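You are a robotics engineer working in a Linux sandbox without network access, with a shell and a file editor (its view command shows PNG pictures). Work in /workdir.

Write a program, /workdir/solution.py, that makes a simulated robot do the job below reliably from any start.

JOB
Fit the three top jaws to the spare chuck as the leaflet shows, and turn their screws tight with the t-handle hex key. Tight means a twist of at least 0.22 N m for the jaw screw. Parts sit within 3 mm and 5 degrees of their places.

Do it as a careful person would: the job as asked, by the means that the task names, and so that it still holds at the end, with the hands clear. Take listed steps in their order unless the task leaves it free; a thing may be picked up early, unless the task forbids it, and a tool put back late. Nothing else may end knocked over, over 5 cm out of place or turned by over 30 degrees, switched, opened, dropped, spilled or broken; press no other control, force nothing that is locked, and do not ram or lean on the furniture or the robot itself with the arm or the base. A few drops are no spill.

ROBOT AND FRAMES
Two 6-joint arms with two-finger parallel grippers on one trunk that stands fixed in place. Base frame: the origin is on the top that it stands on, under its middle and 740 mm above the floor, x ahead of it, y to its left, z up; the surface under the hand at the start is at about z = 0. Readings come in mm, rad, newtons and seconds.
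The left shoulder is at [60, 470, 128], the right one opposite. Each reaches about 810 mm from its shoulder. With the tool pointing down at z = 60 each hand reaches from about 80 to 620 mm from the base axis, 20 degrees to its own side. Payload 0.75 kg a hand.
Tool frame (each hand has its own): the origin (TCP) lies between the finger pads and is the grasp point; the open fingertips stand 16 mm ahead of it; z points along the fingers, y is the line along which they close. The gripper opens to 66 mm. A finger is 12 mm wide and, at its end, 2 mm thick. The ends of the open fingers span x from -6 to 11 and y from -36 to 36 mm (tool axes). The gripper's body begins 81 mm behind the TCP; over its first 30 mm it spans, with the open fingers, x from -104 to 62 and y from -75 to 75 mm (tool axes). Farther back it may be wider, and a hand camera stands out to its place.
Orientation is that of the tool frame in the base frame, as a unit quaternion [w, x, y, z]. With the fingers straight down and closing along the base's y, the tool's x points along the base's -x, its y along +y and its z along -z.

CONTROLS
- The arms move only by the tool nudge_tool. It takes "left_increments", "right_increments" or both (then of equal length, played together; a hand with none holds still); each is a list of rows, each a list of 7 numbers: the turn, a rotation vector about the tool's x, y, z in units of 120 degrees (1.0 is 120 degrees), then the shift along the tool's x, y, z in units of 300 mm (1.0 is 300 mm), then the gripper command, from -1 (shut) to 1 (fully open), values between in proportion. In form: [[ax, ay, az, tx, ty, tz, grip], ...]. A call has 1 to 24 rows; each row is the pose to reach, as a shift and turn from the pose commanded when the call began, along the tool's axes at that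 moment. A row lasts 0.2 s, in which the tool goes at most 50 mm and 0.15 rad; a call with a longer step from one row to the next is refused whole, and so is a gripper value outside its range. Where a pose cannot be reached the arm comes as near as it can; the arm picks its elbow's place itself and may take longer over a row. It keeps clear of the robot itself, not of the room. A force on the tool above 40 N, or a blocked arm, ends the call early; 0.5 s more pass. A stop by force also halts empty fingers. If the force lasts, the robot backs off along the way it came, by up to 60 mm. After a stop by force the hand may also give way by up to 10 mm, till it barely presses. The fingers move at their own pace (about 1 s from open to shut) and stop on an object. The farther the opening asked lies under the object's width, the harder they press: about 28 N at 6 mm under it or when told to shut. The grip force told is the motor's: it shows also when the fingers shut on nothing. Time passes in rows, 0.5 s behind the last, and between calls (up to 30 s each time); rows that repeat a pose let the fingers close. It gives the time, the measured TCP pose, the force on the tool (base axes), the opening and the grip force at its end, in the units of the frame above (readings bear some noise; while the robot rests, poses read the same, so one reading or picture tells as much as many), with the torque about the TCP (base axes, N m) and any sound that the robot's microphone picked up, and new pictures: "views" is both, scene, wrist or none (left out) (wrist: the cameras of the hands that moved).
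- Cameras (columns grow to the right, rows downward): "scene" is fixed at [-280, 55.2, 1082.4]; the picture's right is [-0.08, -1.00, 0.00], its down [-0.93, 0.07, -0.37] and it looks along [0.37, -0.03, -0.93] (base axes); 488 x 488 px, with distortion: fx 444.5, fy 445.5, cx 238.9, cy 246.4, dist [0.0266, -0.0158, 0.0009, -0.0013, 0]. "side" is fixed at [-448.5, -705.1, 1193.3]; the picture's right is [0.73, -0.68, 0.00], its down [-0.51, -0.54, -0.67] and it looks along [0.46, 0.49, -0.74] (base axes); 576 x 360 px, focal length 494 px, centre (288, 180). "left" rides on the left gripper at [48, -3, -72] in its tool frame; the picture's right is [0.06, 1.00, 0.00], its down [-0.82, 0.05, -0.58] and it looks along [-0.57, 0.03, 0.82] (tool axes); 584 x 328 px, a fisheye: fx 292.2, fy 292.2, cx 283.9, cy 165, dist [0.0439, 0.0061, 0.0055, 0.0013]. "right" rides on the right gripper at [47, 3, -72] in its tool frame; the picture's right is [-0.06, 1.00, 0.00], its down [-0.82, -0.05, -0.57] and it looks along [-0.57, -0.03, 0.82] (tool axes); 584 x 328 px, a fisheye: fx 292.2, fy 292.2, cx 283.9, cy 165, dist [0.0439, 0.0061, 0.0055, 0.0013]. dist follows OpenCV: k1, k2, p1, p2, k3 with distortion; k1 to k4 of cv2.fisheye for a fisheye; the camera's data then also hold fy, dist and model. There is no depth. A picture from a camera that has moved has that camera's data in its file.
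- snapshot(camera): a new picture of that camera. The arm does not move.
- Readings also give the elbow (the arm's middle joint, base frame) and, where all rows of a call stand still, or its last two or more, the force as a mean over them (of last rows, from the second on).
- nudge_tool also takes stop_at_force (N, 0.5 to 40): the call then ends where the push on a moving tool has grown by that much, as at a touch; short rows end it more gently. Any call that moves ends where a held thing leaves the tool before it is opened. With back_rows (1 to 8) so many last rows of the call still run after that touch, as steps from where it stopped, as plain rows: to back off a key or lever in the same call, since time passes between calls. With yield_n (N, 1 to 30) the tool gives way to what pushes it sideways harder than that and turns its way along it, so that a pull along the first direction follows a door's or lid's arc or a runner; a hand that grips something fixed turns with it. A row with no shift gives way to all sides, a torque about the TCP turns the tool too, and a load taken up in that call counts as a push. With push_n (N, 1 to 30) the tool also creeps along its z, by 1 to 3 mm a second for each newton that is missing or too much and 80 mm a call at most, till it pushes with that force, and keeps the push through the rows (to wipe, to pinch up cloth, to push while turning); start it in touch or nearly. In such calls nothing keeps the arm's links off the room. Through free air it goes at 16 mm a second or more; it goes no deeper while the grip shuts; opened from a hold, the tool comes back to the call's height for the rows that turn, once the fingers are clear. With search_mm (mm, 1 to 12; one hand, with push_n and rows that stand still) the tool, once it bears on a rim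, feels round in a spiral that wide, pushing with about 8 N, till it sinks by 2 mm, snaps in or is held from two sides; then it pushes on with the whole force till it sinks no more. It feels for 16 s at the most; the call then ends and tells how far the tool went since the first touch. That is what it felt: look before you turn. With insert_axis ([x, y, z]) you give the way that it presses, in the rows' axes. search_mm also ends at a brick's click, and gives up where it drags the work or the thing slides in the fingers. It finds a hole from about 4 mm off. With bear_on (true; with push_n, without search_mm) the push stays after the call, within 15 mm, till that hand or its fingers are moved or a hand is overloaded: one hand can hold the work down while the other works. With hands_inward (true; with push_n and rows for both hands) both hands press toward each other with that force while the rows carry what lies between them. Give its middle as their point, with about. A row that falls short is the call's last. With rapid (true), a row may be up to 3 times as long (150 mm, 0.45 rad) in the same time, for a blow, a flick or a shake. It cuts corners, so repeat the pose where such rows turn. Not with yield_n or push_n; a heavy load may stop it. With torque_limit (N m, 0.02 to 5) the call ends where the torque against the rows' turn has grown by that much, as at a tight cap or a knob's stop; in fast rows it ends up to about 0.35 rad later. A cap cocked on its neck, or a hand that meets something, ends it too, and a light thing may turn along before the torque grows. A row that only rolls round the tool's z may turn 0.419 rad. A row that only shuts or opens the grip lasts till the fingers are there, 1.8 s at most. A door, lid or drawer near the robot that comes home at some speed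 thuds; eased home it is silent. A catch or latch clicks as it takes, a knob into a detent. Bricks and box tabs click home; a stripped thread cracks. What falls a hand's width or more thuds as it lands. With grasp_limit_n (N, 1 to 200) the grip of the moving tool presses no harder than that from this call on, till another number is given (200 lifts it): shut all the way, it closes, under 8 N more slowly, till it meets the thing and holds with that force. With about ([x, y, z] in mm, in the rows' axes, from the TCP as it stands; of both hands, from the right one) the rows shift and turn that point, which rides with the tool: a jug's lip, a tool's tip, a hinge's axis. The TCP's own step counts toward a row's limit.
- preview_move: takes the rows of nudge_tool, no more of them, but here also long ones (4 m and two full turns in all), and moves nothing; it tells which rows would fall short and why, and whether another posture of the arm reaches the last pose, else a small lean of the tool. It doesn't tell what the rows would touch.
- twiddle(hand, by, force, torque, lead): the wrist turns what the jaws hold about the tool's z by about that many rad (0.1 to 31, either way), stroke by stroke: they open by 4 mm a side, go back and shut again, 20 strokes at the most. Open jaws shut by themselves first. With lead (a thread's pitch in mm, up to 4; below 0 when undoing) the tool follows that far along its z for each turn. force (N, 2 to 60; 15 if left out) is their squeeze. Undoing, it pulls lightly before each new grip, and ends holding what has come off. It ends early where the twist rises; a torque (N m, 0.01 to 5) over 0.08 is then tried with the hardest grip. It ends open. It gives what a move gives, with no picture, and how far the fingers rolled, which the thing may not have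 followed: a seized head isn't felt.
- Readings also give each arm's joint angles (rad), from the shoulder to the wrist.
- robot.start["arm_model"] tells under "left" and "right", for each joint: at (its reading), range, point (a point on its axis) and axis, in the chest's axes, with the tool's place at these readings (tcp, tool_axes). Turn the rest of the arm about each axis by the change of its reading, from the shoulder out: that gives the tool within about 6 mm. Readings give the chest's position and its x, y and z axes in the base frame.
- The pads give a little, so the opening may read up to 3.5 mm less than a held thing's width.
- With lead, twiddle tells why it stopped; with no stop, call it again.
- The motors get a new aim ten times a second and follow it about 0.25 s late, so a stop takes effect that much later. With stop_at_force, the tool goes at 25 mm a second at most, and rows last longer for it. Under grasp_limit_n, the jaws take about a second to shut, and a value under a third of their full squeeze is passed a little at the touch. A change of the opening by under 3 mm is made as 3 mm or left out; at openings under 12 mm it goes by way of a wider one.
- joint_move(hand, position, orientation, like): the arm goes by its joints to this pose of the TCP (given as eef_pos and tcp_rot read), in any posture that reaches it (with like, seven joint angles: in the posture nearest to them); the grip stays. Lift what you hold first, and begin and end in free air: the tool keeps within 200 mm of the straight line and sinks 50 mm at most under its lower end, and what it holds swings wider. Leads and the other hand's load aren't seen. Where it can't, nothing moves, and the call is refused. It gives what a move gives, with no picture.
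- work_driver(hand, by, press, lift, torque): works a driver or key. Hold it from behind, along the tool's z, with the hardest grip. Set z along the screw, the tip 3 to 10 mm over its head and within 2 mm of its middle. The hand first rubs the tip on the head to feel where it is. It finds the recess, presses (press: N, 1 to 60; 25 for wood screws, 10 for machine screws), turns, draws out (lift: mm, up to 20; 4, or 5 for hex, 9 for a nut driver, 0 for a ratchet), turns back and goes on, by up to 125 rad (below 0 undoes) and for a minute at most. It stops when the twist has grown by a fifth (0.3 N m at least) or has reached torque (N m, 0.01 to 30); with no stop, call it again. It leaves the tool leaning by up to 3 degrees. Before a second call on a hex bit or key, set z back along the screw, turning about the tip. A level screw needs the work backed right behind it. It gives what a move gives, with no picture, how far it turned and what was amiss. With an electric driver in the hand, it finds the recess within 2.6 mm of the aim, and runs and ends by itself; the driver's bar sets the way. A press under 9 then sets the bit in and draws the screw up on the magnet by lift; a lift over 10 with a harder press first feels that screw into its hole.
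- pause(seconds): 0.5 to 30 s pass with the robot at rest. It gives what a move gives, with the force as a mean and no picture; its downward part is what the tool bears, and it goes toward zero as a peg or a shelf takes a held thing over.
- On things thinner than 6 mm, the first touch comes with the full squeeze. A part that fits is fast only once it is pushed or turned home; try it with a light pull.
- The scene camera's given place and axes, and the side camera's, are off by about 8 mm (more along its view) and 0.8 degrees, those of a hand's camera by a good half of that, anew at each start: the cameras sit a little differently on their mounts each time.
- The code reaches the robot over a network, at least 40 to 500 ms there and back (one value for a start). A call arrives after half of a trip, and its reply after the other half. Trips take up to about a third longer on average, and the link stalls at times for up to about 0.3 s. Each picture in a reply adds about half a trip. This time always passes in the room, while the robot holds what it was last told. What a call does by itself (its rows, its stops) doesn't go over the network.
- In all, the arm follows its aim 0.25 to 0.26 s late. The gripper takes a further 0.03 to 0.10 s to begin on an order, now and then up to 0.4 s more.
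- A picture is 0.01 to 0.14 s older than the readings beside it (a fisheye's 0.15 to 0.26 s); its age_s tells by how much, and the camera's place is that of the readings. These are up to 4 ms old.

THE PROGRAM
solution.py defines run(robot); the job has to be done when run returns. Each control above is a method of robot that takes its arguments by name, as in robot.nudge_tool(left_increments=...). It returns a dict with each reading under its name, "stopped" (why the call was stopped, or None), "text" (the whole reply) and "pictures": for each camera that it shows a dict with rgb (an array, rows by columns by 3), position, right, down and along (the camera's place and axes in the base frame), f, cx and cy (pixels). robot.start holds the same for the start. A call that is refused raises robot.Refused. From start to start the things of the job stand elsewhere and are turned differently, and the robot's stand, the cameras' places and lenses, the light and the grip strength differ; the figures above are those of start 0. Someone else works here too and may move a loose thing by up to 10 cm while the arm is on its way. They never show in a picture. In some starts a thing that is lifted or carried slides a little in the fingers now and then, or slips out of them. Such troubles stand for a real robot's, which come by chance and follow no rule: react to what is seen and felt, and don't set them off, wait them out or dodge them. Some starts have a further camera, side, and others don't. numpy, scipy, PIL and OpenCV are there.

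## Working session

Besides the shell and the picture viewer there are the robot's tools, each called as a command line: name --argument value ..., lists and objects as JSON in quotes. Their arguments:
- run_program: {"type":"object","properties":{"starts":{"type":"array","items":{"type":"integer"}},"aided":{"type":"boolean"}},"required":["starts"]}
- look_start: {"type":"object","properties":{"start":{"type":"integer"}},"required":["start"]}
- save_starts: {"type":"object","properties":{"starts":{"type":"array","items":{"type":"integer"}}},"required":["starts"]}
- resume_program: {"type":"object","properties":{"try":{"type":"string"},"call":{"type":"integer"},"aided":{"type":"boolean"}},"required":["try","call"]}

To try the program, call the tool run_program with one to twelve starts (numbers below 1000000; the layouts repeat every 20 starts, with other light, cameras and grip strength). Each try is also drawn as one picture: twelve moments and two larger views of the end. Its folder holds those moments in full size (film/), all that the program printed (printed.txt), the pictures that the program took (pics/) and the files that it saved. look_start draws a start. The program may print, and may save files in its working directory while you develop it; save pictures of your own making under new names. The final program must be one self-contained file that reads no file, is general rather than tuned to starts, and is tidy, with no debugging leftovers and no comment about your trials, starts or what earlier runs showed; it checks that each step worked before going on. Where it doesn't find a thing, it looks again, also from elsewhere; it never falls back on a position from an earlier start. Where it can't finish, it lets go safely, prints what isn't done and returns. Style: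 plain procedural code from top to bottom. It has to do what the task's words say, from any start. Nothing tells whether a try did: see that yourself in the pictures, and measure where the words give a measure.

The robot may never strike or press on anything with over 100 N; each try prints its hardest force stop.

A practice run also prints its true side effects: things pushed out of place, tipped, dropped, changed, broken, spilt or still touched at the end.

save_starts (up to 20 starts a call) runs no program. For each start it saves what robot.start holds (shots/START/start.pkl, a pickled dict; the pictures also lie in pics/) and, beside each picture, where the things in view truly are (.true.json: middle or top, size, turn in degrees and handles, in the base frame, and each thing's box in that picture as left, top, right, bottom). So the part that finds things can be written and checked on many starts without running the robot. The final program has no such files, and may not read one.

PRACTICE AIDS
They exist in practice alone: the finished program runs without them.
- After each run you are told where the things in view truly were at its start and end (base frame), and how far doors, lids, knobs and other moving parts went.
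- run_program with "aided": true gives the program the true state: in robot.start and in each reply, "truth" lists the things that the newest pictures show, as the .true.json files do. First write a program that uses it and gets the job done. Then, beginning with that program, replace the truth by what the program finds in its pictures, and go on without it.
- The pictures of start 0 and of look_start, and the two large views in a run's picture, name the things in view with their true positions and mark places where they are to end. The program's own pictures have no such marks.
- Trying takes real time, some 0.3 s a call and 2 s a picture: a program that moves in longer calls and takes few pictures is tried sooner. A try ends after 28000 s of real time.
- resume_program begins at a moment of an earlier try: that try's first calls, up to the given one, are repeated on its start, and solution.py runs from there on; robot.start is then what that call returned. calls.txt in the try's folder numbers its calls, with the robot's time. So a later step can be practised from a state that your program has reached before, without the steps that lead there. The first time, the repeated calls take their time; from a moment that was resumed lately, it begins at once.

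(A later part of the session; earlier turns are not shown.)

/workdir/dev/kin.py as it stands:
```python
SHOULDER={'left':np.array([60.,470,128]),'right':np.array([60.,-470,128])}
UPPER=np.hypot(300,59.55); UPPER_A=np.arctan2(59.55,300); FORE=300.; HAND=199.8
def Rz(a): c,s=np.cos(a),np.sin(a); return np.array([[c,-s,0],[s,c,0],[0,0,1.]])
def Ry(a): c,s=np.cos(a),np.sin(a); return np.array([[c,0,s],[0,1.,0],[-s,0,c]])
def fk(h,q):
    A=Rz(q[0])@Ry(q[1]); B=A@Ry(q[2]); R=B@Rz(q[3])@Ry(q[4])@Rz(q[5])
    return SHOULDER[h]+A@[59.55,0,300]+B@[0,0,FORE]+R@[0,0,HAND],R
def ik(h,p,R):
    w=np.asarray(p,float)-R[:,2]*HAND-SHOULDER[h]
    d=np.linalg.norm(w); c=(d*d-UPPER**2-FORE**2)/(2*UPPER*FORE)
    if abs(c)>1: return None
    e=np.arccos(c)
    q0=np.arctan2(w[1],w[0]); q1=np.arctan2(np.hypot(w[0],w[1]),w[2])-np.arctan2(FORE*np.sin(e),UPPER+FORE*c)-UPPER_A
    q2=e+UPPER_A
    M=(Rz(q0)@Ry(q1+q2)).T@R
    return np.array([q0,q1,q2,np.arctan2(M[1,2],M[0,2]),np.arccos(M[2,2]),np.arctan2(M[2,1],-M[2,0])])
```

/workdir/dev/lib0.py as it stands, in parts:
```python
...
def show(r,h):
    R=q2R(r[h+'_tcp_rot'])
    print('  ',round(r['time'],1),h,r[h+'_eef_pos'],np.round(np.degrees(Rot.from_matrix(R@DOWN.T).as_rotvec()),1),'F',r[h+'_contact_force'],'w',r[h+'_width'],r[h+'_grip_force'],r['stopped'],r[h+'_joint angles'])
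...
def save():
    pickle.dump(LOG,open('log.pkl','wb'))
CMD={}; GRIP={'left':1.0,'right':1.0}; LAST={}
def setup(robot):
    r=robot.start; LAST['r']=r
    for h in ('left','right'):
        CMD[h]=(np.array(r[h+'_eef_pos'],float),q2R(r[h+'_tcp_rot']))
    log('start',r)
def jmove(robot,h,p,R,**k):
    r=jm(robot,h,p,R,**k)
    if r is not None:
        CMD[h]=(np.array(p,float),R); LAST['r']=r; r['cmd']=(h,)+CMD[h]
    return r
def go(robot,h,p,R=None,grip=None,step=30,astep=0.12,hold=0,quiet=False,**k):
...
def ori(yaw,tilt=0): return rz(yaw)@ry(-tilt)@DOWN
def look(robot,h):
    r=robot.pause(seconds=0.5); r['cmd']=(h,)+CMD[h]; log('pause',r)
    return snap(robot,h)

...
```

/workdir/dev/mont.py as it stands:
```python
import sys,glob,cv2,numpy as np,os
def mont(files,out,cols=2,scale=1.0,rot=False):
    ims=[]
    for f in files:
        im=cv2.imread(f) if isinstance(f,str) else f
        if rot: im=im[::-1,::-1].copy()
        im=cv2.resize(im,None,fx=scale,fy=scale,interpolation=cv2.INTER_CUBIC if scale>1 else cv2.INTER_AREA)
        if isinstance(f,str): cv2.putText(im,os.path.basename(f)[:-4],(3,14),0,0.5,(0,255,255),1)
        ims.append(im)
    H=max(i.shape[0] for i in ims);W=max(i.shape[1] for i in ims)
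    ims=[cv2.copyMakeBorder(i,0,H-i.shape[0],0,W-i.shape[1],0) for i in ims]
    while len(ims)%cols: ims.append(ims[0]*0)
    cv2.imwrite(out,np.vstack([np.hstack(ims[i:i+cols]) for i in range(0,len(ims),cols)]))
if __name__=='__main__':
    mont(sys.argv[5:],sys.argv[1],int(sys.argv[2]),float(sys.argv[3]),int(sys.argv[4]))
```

View /workdir/v/a.png

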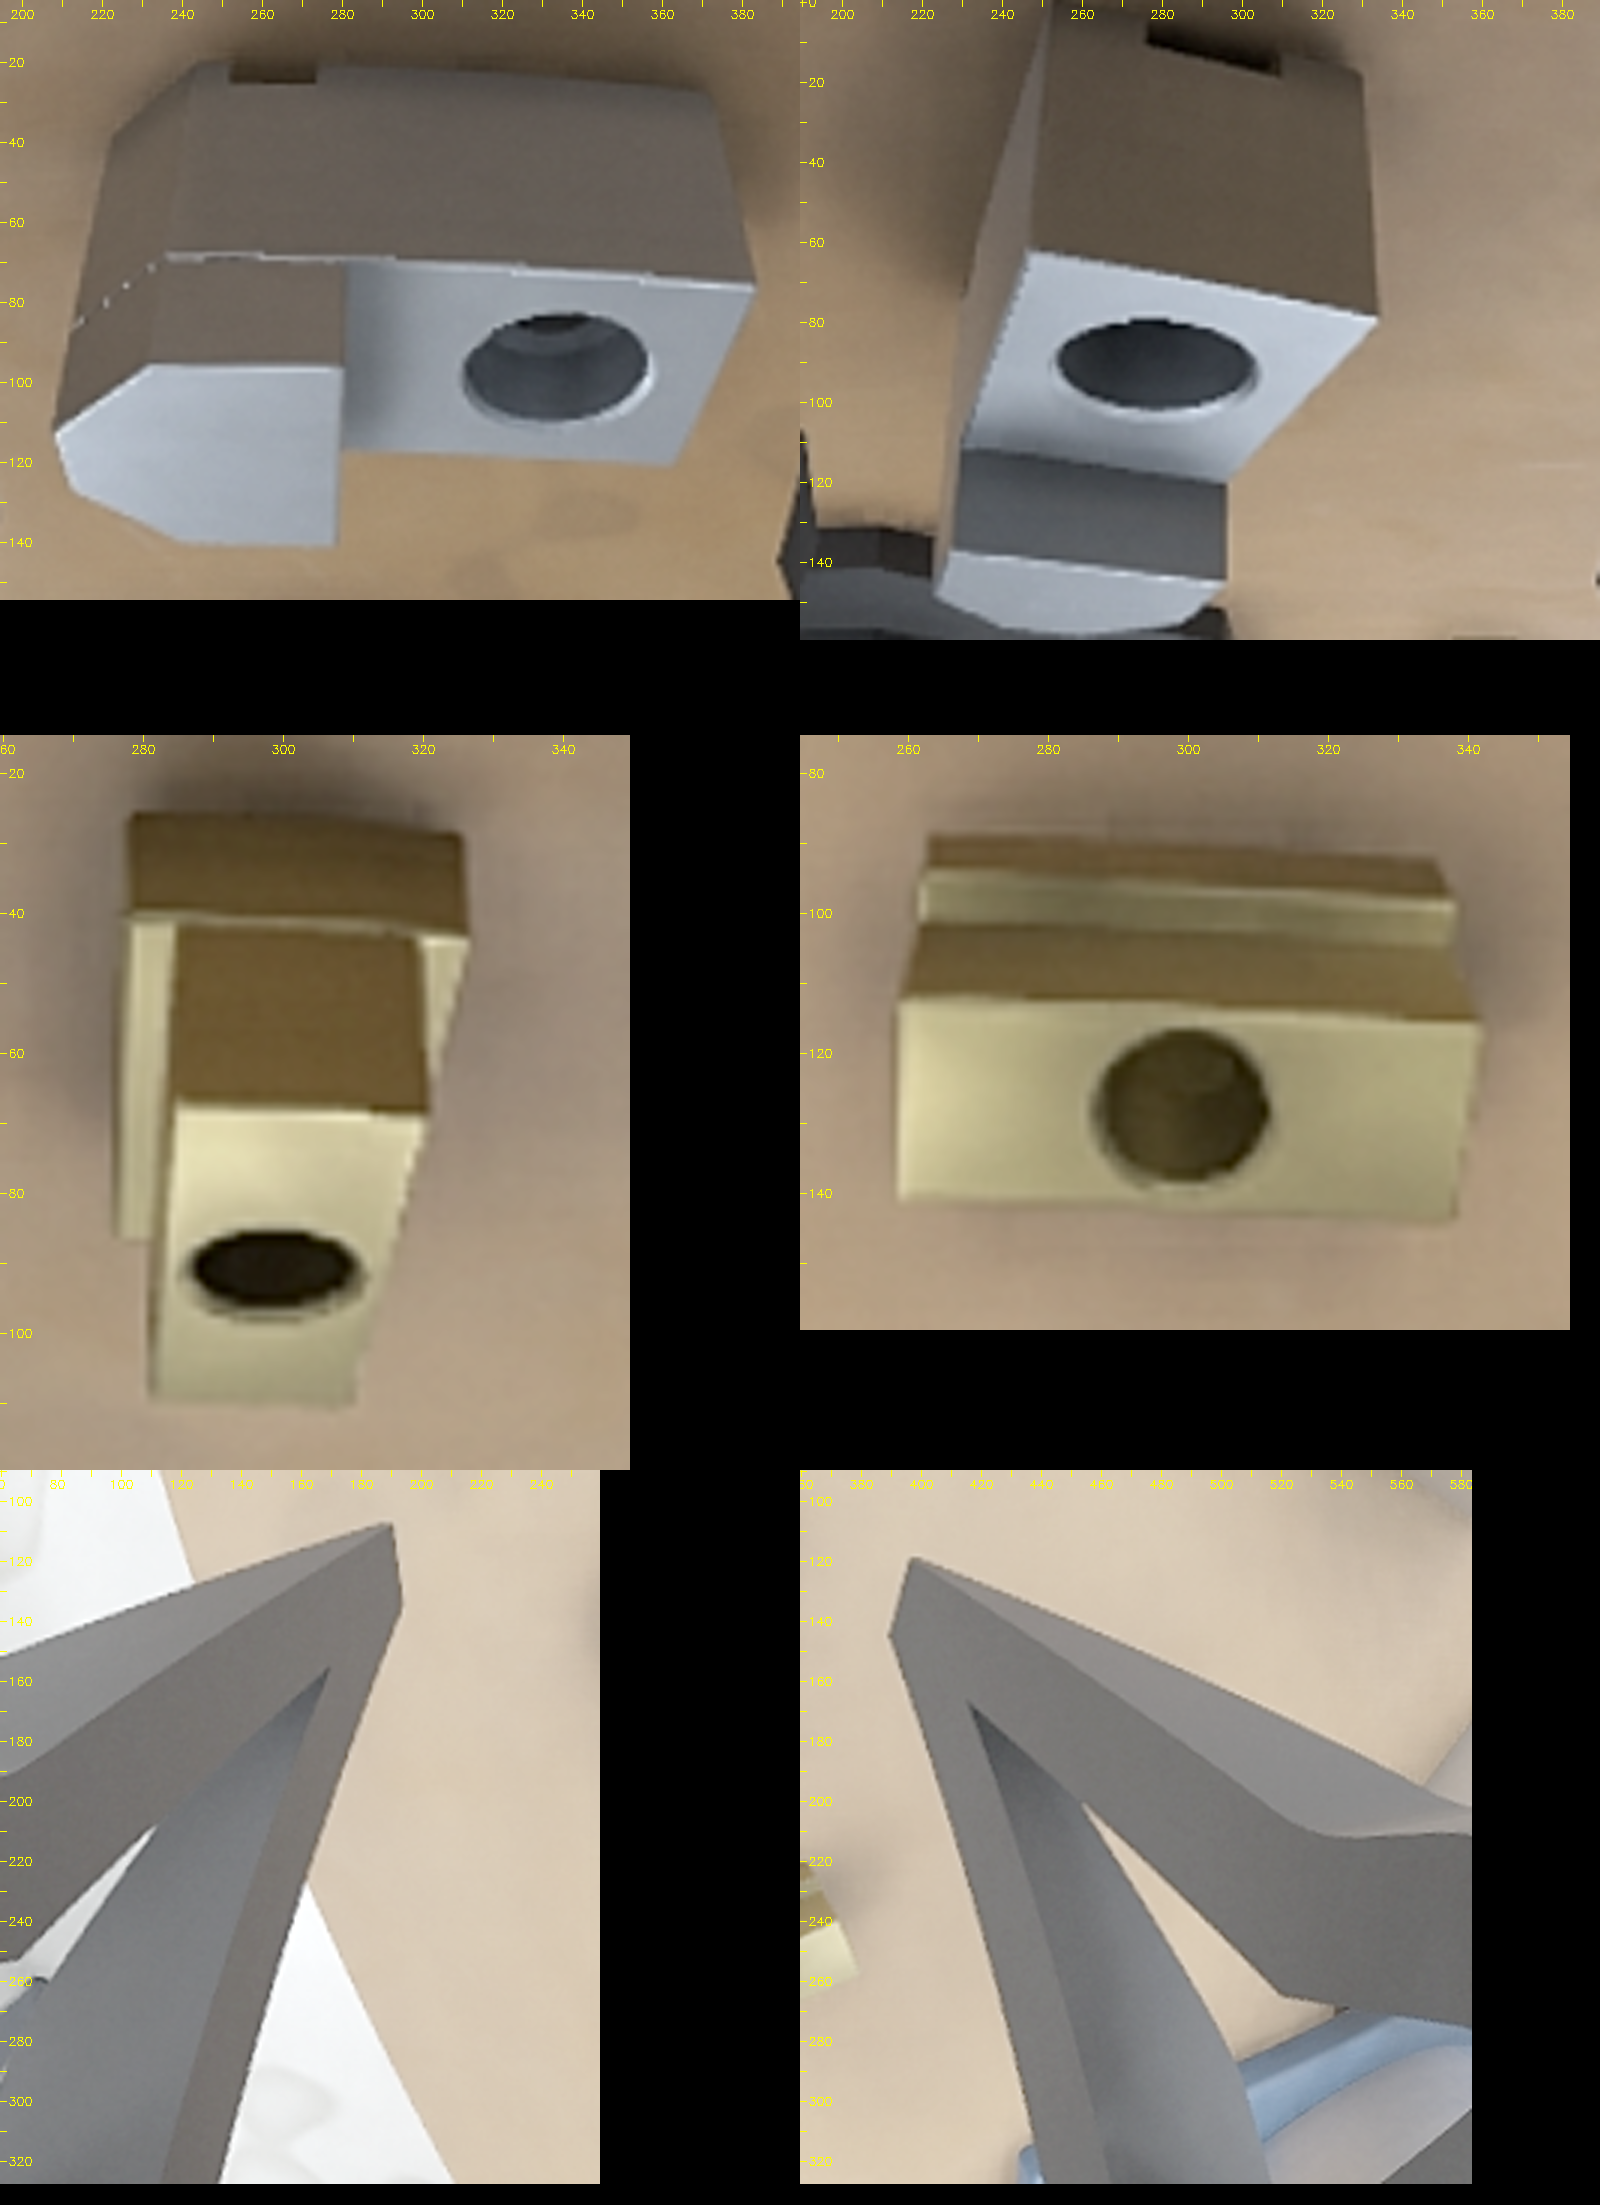

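```bash
cd /workdir; cat > dev/e4.py <<'EOF'
def prev(robot,h,p,R):
    p0,R0=CMD[h]
    t=R0.T@(np.array(p,float)-p0); a=Rot.from_matrix(R0.T@R).as_rotvec()
    try:
        r=robot.preview_move(**{h+'_increments':[[float(x) for x in (*(a/np.radians(120)),*(t/300),GRIP[h])]]})
        return r['text']
    except robot.Refused as e: return 'REF '+str(e)
def run(robot):
    setup(robot)
    L,Rr='left','right'
    jmove(robot,L,[200,330,120],ori(-90,-20)); jmove(robot,Rr,[250,-370,150],ori(90,-20))
    for h in (L,Rr):
        for g in (1,0.6,0.2,-0.2,-0.5,-0.7,-1,1):
            go(robot,h,*CMD[h],grip=g,hold=4); look(robot,h)
    go(robot,L,[170,150,200],ori(-90))
    go(robot,L,[160,0,150],ori(-90))
    for y in (0,-180):
      go(robot,L,[160,0,150],ori(y/2-45))
      for x in (130,100,80,60,40):
        for t in (0,15,30):
            print(x,y,t,prev(robot,L,[x,0,90],ori(y,t if y else -t))[:300])
    go(robot,L,[220,200,220],ori(-90))
    def v(p,y,t,h=Rr):
        go(robot,h,p,ori(y,t)); look(robot,h)
    go(robot,Rr,[200,-250,220],ori(90))
    for a in [([180,-250,220],90,-20),([180,-250,160],90,-10),([180,-250,160],40,0),([180,-250,160],0,0),([140,-250,150],0,20),([110,-250,120],0,20),([90,-250,90],0,20),([50,-240,120],0,0),([50,-240,80],0,-10),([50,-240,80],45,0),([50,-240,80],90,0),([50,-240,70],180,20),([50,-240,130],180,0),([50,-240,200],90,0)]:
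        v(*a)
    # the right camera looks at the left hand
    go(robot,Rr,[200,-100,250],ori(90,40))
    go(robot,L,[200,130,230],ori(0))
    look(robot,Rr)
    go(robot,L,[200,130,230],ori(-90)); look(robot,Rr)
    go(robot,L,[200,130,230],ori(-180)); look(robot,Rr)
    go(robot,L,[200,60,230],ori(-180),grip=-1); look(robot,Rr)
    go(robot,L,[200,60,230],ori(-90),grip=-1); look(robot,Rr)
    for i in range(8): show(robot.pause(seconds=0.5),L)
    save()
EOF
cat dev/lib0.py dev/kin.py dev/e4.py > solution.py
```

```text
(no output)
```

run_program --starts '[8]'

```text
start 8: the program ran to its end; ended at 156 s after 152 calls; force stops 0; side effects: none; picture: runs/006_start8/film.png
truly, at the start (base frame, mm): t-nut middle [15.0, 172.0, 9.0], turned 12.0 degrees; top jaw middle [185.0, 137.0, 20.0], turned 33.0 degrees; t-nut middle [4.0, 232.0, 9.0], turned -18.0 degrees; top jaw middle [177.0, 238.0, 20.0], turned -30.0 degrees; t-nut middle [55.0, 306.0, 9.0], turned -3.0 degrees; top jaw middle [248.0, 365.0, 20.0], turned -26.0 degrees; jaw screw middle [50.0, -195.0, 21.0], turned -90.0 degrees; jaw screw middle [50.0, -240.0, 21.0], turned -90.0 degrees; jaw screw middle [50.0, -285.0, 21.0], turned -90.0 degrees; t-handle hex key middle [180.0, -250.0, 57.0], turned -90.0 degrees
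truly, at the end (base frame, mm): t-nut middle [15.0, 172.0, 9.0], turned 12.0 degrees; top jaw middle [185.0, 137.0, 20.0], turned 33.0 degrees; t-nut middle [4.0, 232.0, 9.0], turned -18.0 degrees; top jaw middle [177.0, 238.0, 20.0], turned -30.0 degrees; t-nut middle [55.0, 306.0, 9.0], turned -3.0 degrees; top jaw middle [248.0, 365.0, 20.0], turned -26.0 degrees; jaw screw middle [50.0, -195.0, 21.0], turned -90.0 degrees; jaw screw middle [50.0, -240.0, 21.0], turned -90.0 degrees; jaw screw middle [50.0, -285.0, 21.0], turned -90.0 degrees; t-handle hex key middle [180.0, -250.0, 57.0], turned -90.0 degrees; leaflet middle [411.0, 35.0, 133.0], turned -82.0 degrees
1.04, 0.831]
   107.5 right [50.0, -241.8, 76.6] [-0.6  0.8 89.7] F [0.2, 0.1, -1.0] w 65.5 0.1 None [1.614, -0.274, 0.0, 2.395, 0.0, 1.038, 0.049]
   112.4 right [49.1, -243.5, 67.0] [ 30.9   0.5 177.2] F [-0.7, -3.2, 0.0] w 65.5 0.1 None [1.326, -0.216, 0.0, 2.426, 0.384, 1.058, -2.025]
   115.1 right [50.3, -243.7, 120.4] [  0.5   2.9 179.7] F [0.3, 1.0, -2.9] w 65.5 0.0 None [1.606, -0.347, 0.0, 2.295, 0.007, 1.227, -1.536]
   120.0 right [50.5, -241.1, 190.8] [-1.7  1.5 90.5] F [0.0, 0.9, -2.5] w 65.5 0.0 None [1.613, -0.4, 0.0, 2.094, 0.0, 1.482, 0.031]
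   123.7 right [196.9, -104.3, 242.2] [ 30.5 -30.   86.6] F [-1.8, -3.6, -1.3] w 65.5 0.0 None [1.051, -0.262, 0.0, 1.95, 0.417, 0.895, -0.698]
   127.3 left [199.5, 132.5, 225.4] [ 0.6  0.  -0.3] F [-2.0, 4.1, -3.2] w 65.5 0.0 None [1.182, 0.026, 0.0, 1.55, -0.003, 1.576, 1.175]
   132.1 left [198.7, 131.5, 226.2] [  0.1   0.6 -89.8] F [-2.0, 3.1, -1.8] w 65.5 0.1 None [1.18, 0.028, 0.0, 1.545, 0.002, 1.58, -0.389]
   137.0 left [199.2, 131.5, 226.3] [  -0.5    1.1 -179.7] F [-1.1, 2.2, -0.4] w 65.5 0.1 None [1.18, 0.03, 0.0, 1.541, 0.0, 1.583, -1.957]
   139.8 left [200.9, 62.9, 224.1] [  0.4  -0.7 179.8] F [-0.8, 5.2, -3.5] w 0.0 17.5 None [1.237, 0.255, 0.0, 1.246, 0.0, 1.649, -1.908]
   144.7 left [200.6, 60.9, 225.2] [  0.3   0.5 -90.3] F [-0.1, 2.9, -0.5] w 0.0 17.7 None [1.239, 0.262, 0.0, 1.234, 0.0, 1.656, -0.339]
   147.3 left [200.6, 60.7, 225.1] [  0.3   0.5 -90.3] F [-0.1, 2.7, 0.1] w 0.0 18.0 None [1.239, 0.264, 0.0, 1.232, 0.0, 1.656, -0.337]
   148.4 left [200.5, 60.7, 225.1] [  0.3   0.5 -90.3] F [-0.6, 2.4, -0.2] w 0.0 17.7 None [1.241, 0.264, 0.0, 1.232, 0.0, 1.656, -0.337]
   149.6 left [200.5, 60.6, 225.1] [  0.3   0.5 -90.3] F [-0.4, 1.9, -0.3] w 0.0 18.4 None [1.241, 0.264, 0.0, 1.232, 0.0, 1.656, -0.337]
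   150.8 left [200.5, 60.5, 225.1] [  0.3   0.5 -90.3] F [-1.2, 2.3, 0.1] w 0.0 18.5 None [1.241, 0.264, 0.0, 1.232, 0.0, 1.656, -0.337]
   151.9 left [200.5, 60.5, 225.0] [  0.3   0.5 -90.3] F [-1.2, 2.2, -0.5] w 0.0 18.1 None [1.241, 0.264, 0.0, 1.23, 0.0, 1.656, -0.337]
   153.1 left [200.4, 60.4, 225.0] [  0.3   0.5 -90.3] F [-0.6, 2.2, -0.6] w 0.0 17.8 None [1.241, 0.264, 0.0, 1.23, 0.0, 1.656, -0.337]
   154.3 left [200.4, 60.4, 224.9] [  0.3   0.5 -90.3] F [-0.7, 2.6, -0.7] w 0.0 18.3 None [1.241, 0.264, 0.0, 1.23, 0.0, 1.656, -0.337]
   155.4 left [200.3, 60.3, 225.1] [  0.3   0.5 -90.3] F [-1.1, 1.7, -0.1] w 0.0 18.4 None [1.241, 0.265, 0.0, 1.23, 0.0, 1.656, -0.337]
```

```bash
cd /workdir; grep -v '^   [0-9]' runs/006_start8/printed.txt | cut -c1-330; P=runs/006_start8/pics; python3 dev/mont.py v/a.png 3 1.0 0 $(ls $P/*left.png | head -8|tail -6) $(ls $P/*right.png | tail -6); python3 dev/mont.py v/b.png 3 1.0 0 $(ls $P/*right.png | tail -19 | head -12)
```

```text
130 0 0 every row is in reach
130 0 15 every row is in reach
130 0 30 every row is in reach
100 0 0 every row is in reach
100 0 15 every row is in reach
100 0 30 every row is in reach
80 0 0 every row is in reach
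80 0 15 every row is in reach
80 0 30 every row is in reach
60 0 0 every row is in reach
60 0 15 every row is in reach
60 0 30 every row is in reach
40 0 0 left hand would fall short: row 1 (row 1: the arm would meet the robot's body; short by 15.0 mm and 0.087 rad; no clear posture reaches the last pose from here; it does with the tool turned by [-0.192, 0.192, 0.0] rad about the base axes)
40 0 15 every row is in reach
40 0 30 every row is in reach
130 -180 0 every row is in reach
130 -180 15 every row is in reach
130 -180 30 every row is in reach
100 -180 0 every row is in reach
100 -180 15 every row is in reach
100 -180 30 every row is in reach
80 -180 0 left hand would fall short: row 1 (row 1: the arm would meet the robot's body; short by 19.0 mm and 0.14 rad; no clear posture reaches the last pose from here; it does with the tool turned by [-0.192, 0.192, 0.0] rad about the base axes)
80 -180 15 every row is in reach
80 -180 30 every row is in reach
60 -180 0 left hand would fall short: row 1 (row 1: the arm would meet the robot's body; short by 35.0 mm and 0.244 rad; no clear posture reaches the last pose from here; it does with the tool turned by [0.0, 0.262, 0.0] rad about the base axes)
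60 -180 15 every row is in reach
60 -180 30 every row is in reach
40 -180 0 left hand would fall short: row 1 (row 1: the arm would meet the robot's body; short by 50.0 mm and 0.297 rad; no clear posture reaches the last pose from here; it does with the tool turned by [-0.524, 0.0, 0.0] rad about the base axes)
40 -180 15 left hand would fall short: row 1 (row 1: the arm would meet the robot's body; short by 25.0 mm and 0.157 rad; no clear posture reaches the last pose from here; it does with the tool turned by [-0.175, 0.192, 0.052] rad about the base axes)
40 -180 30 every row is in reach
```

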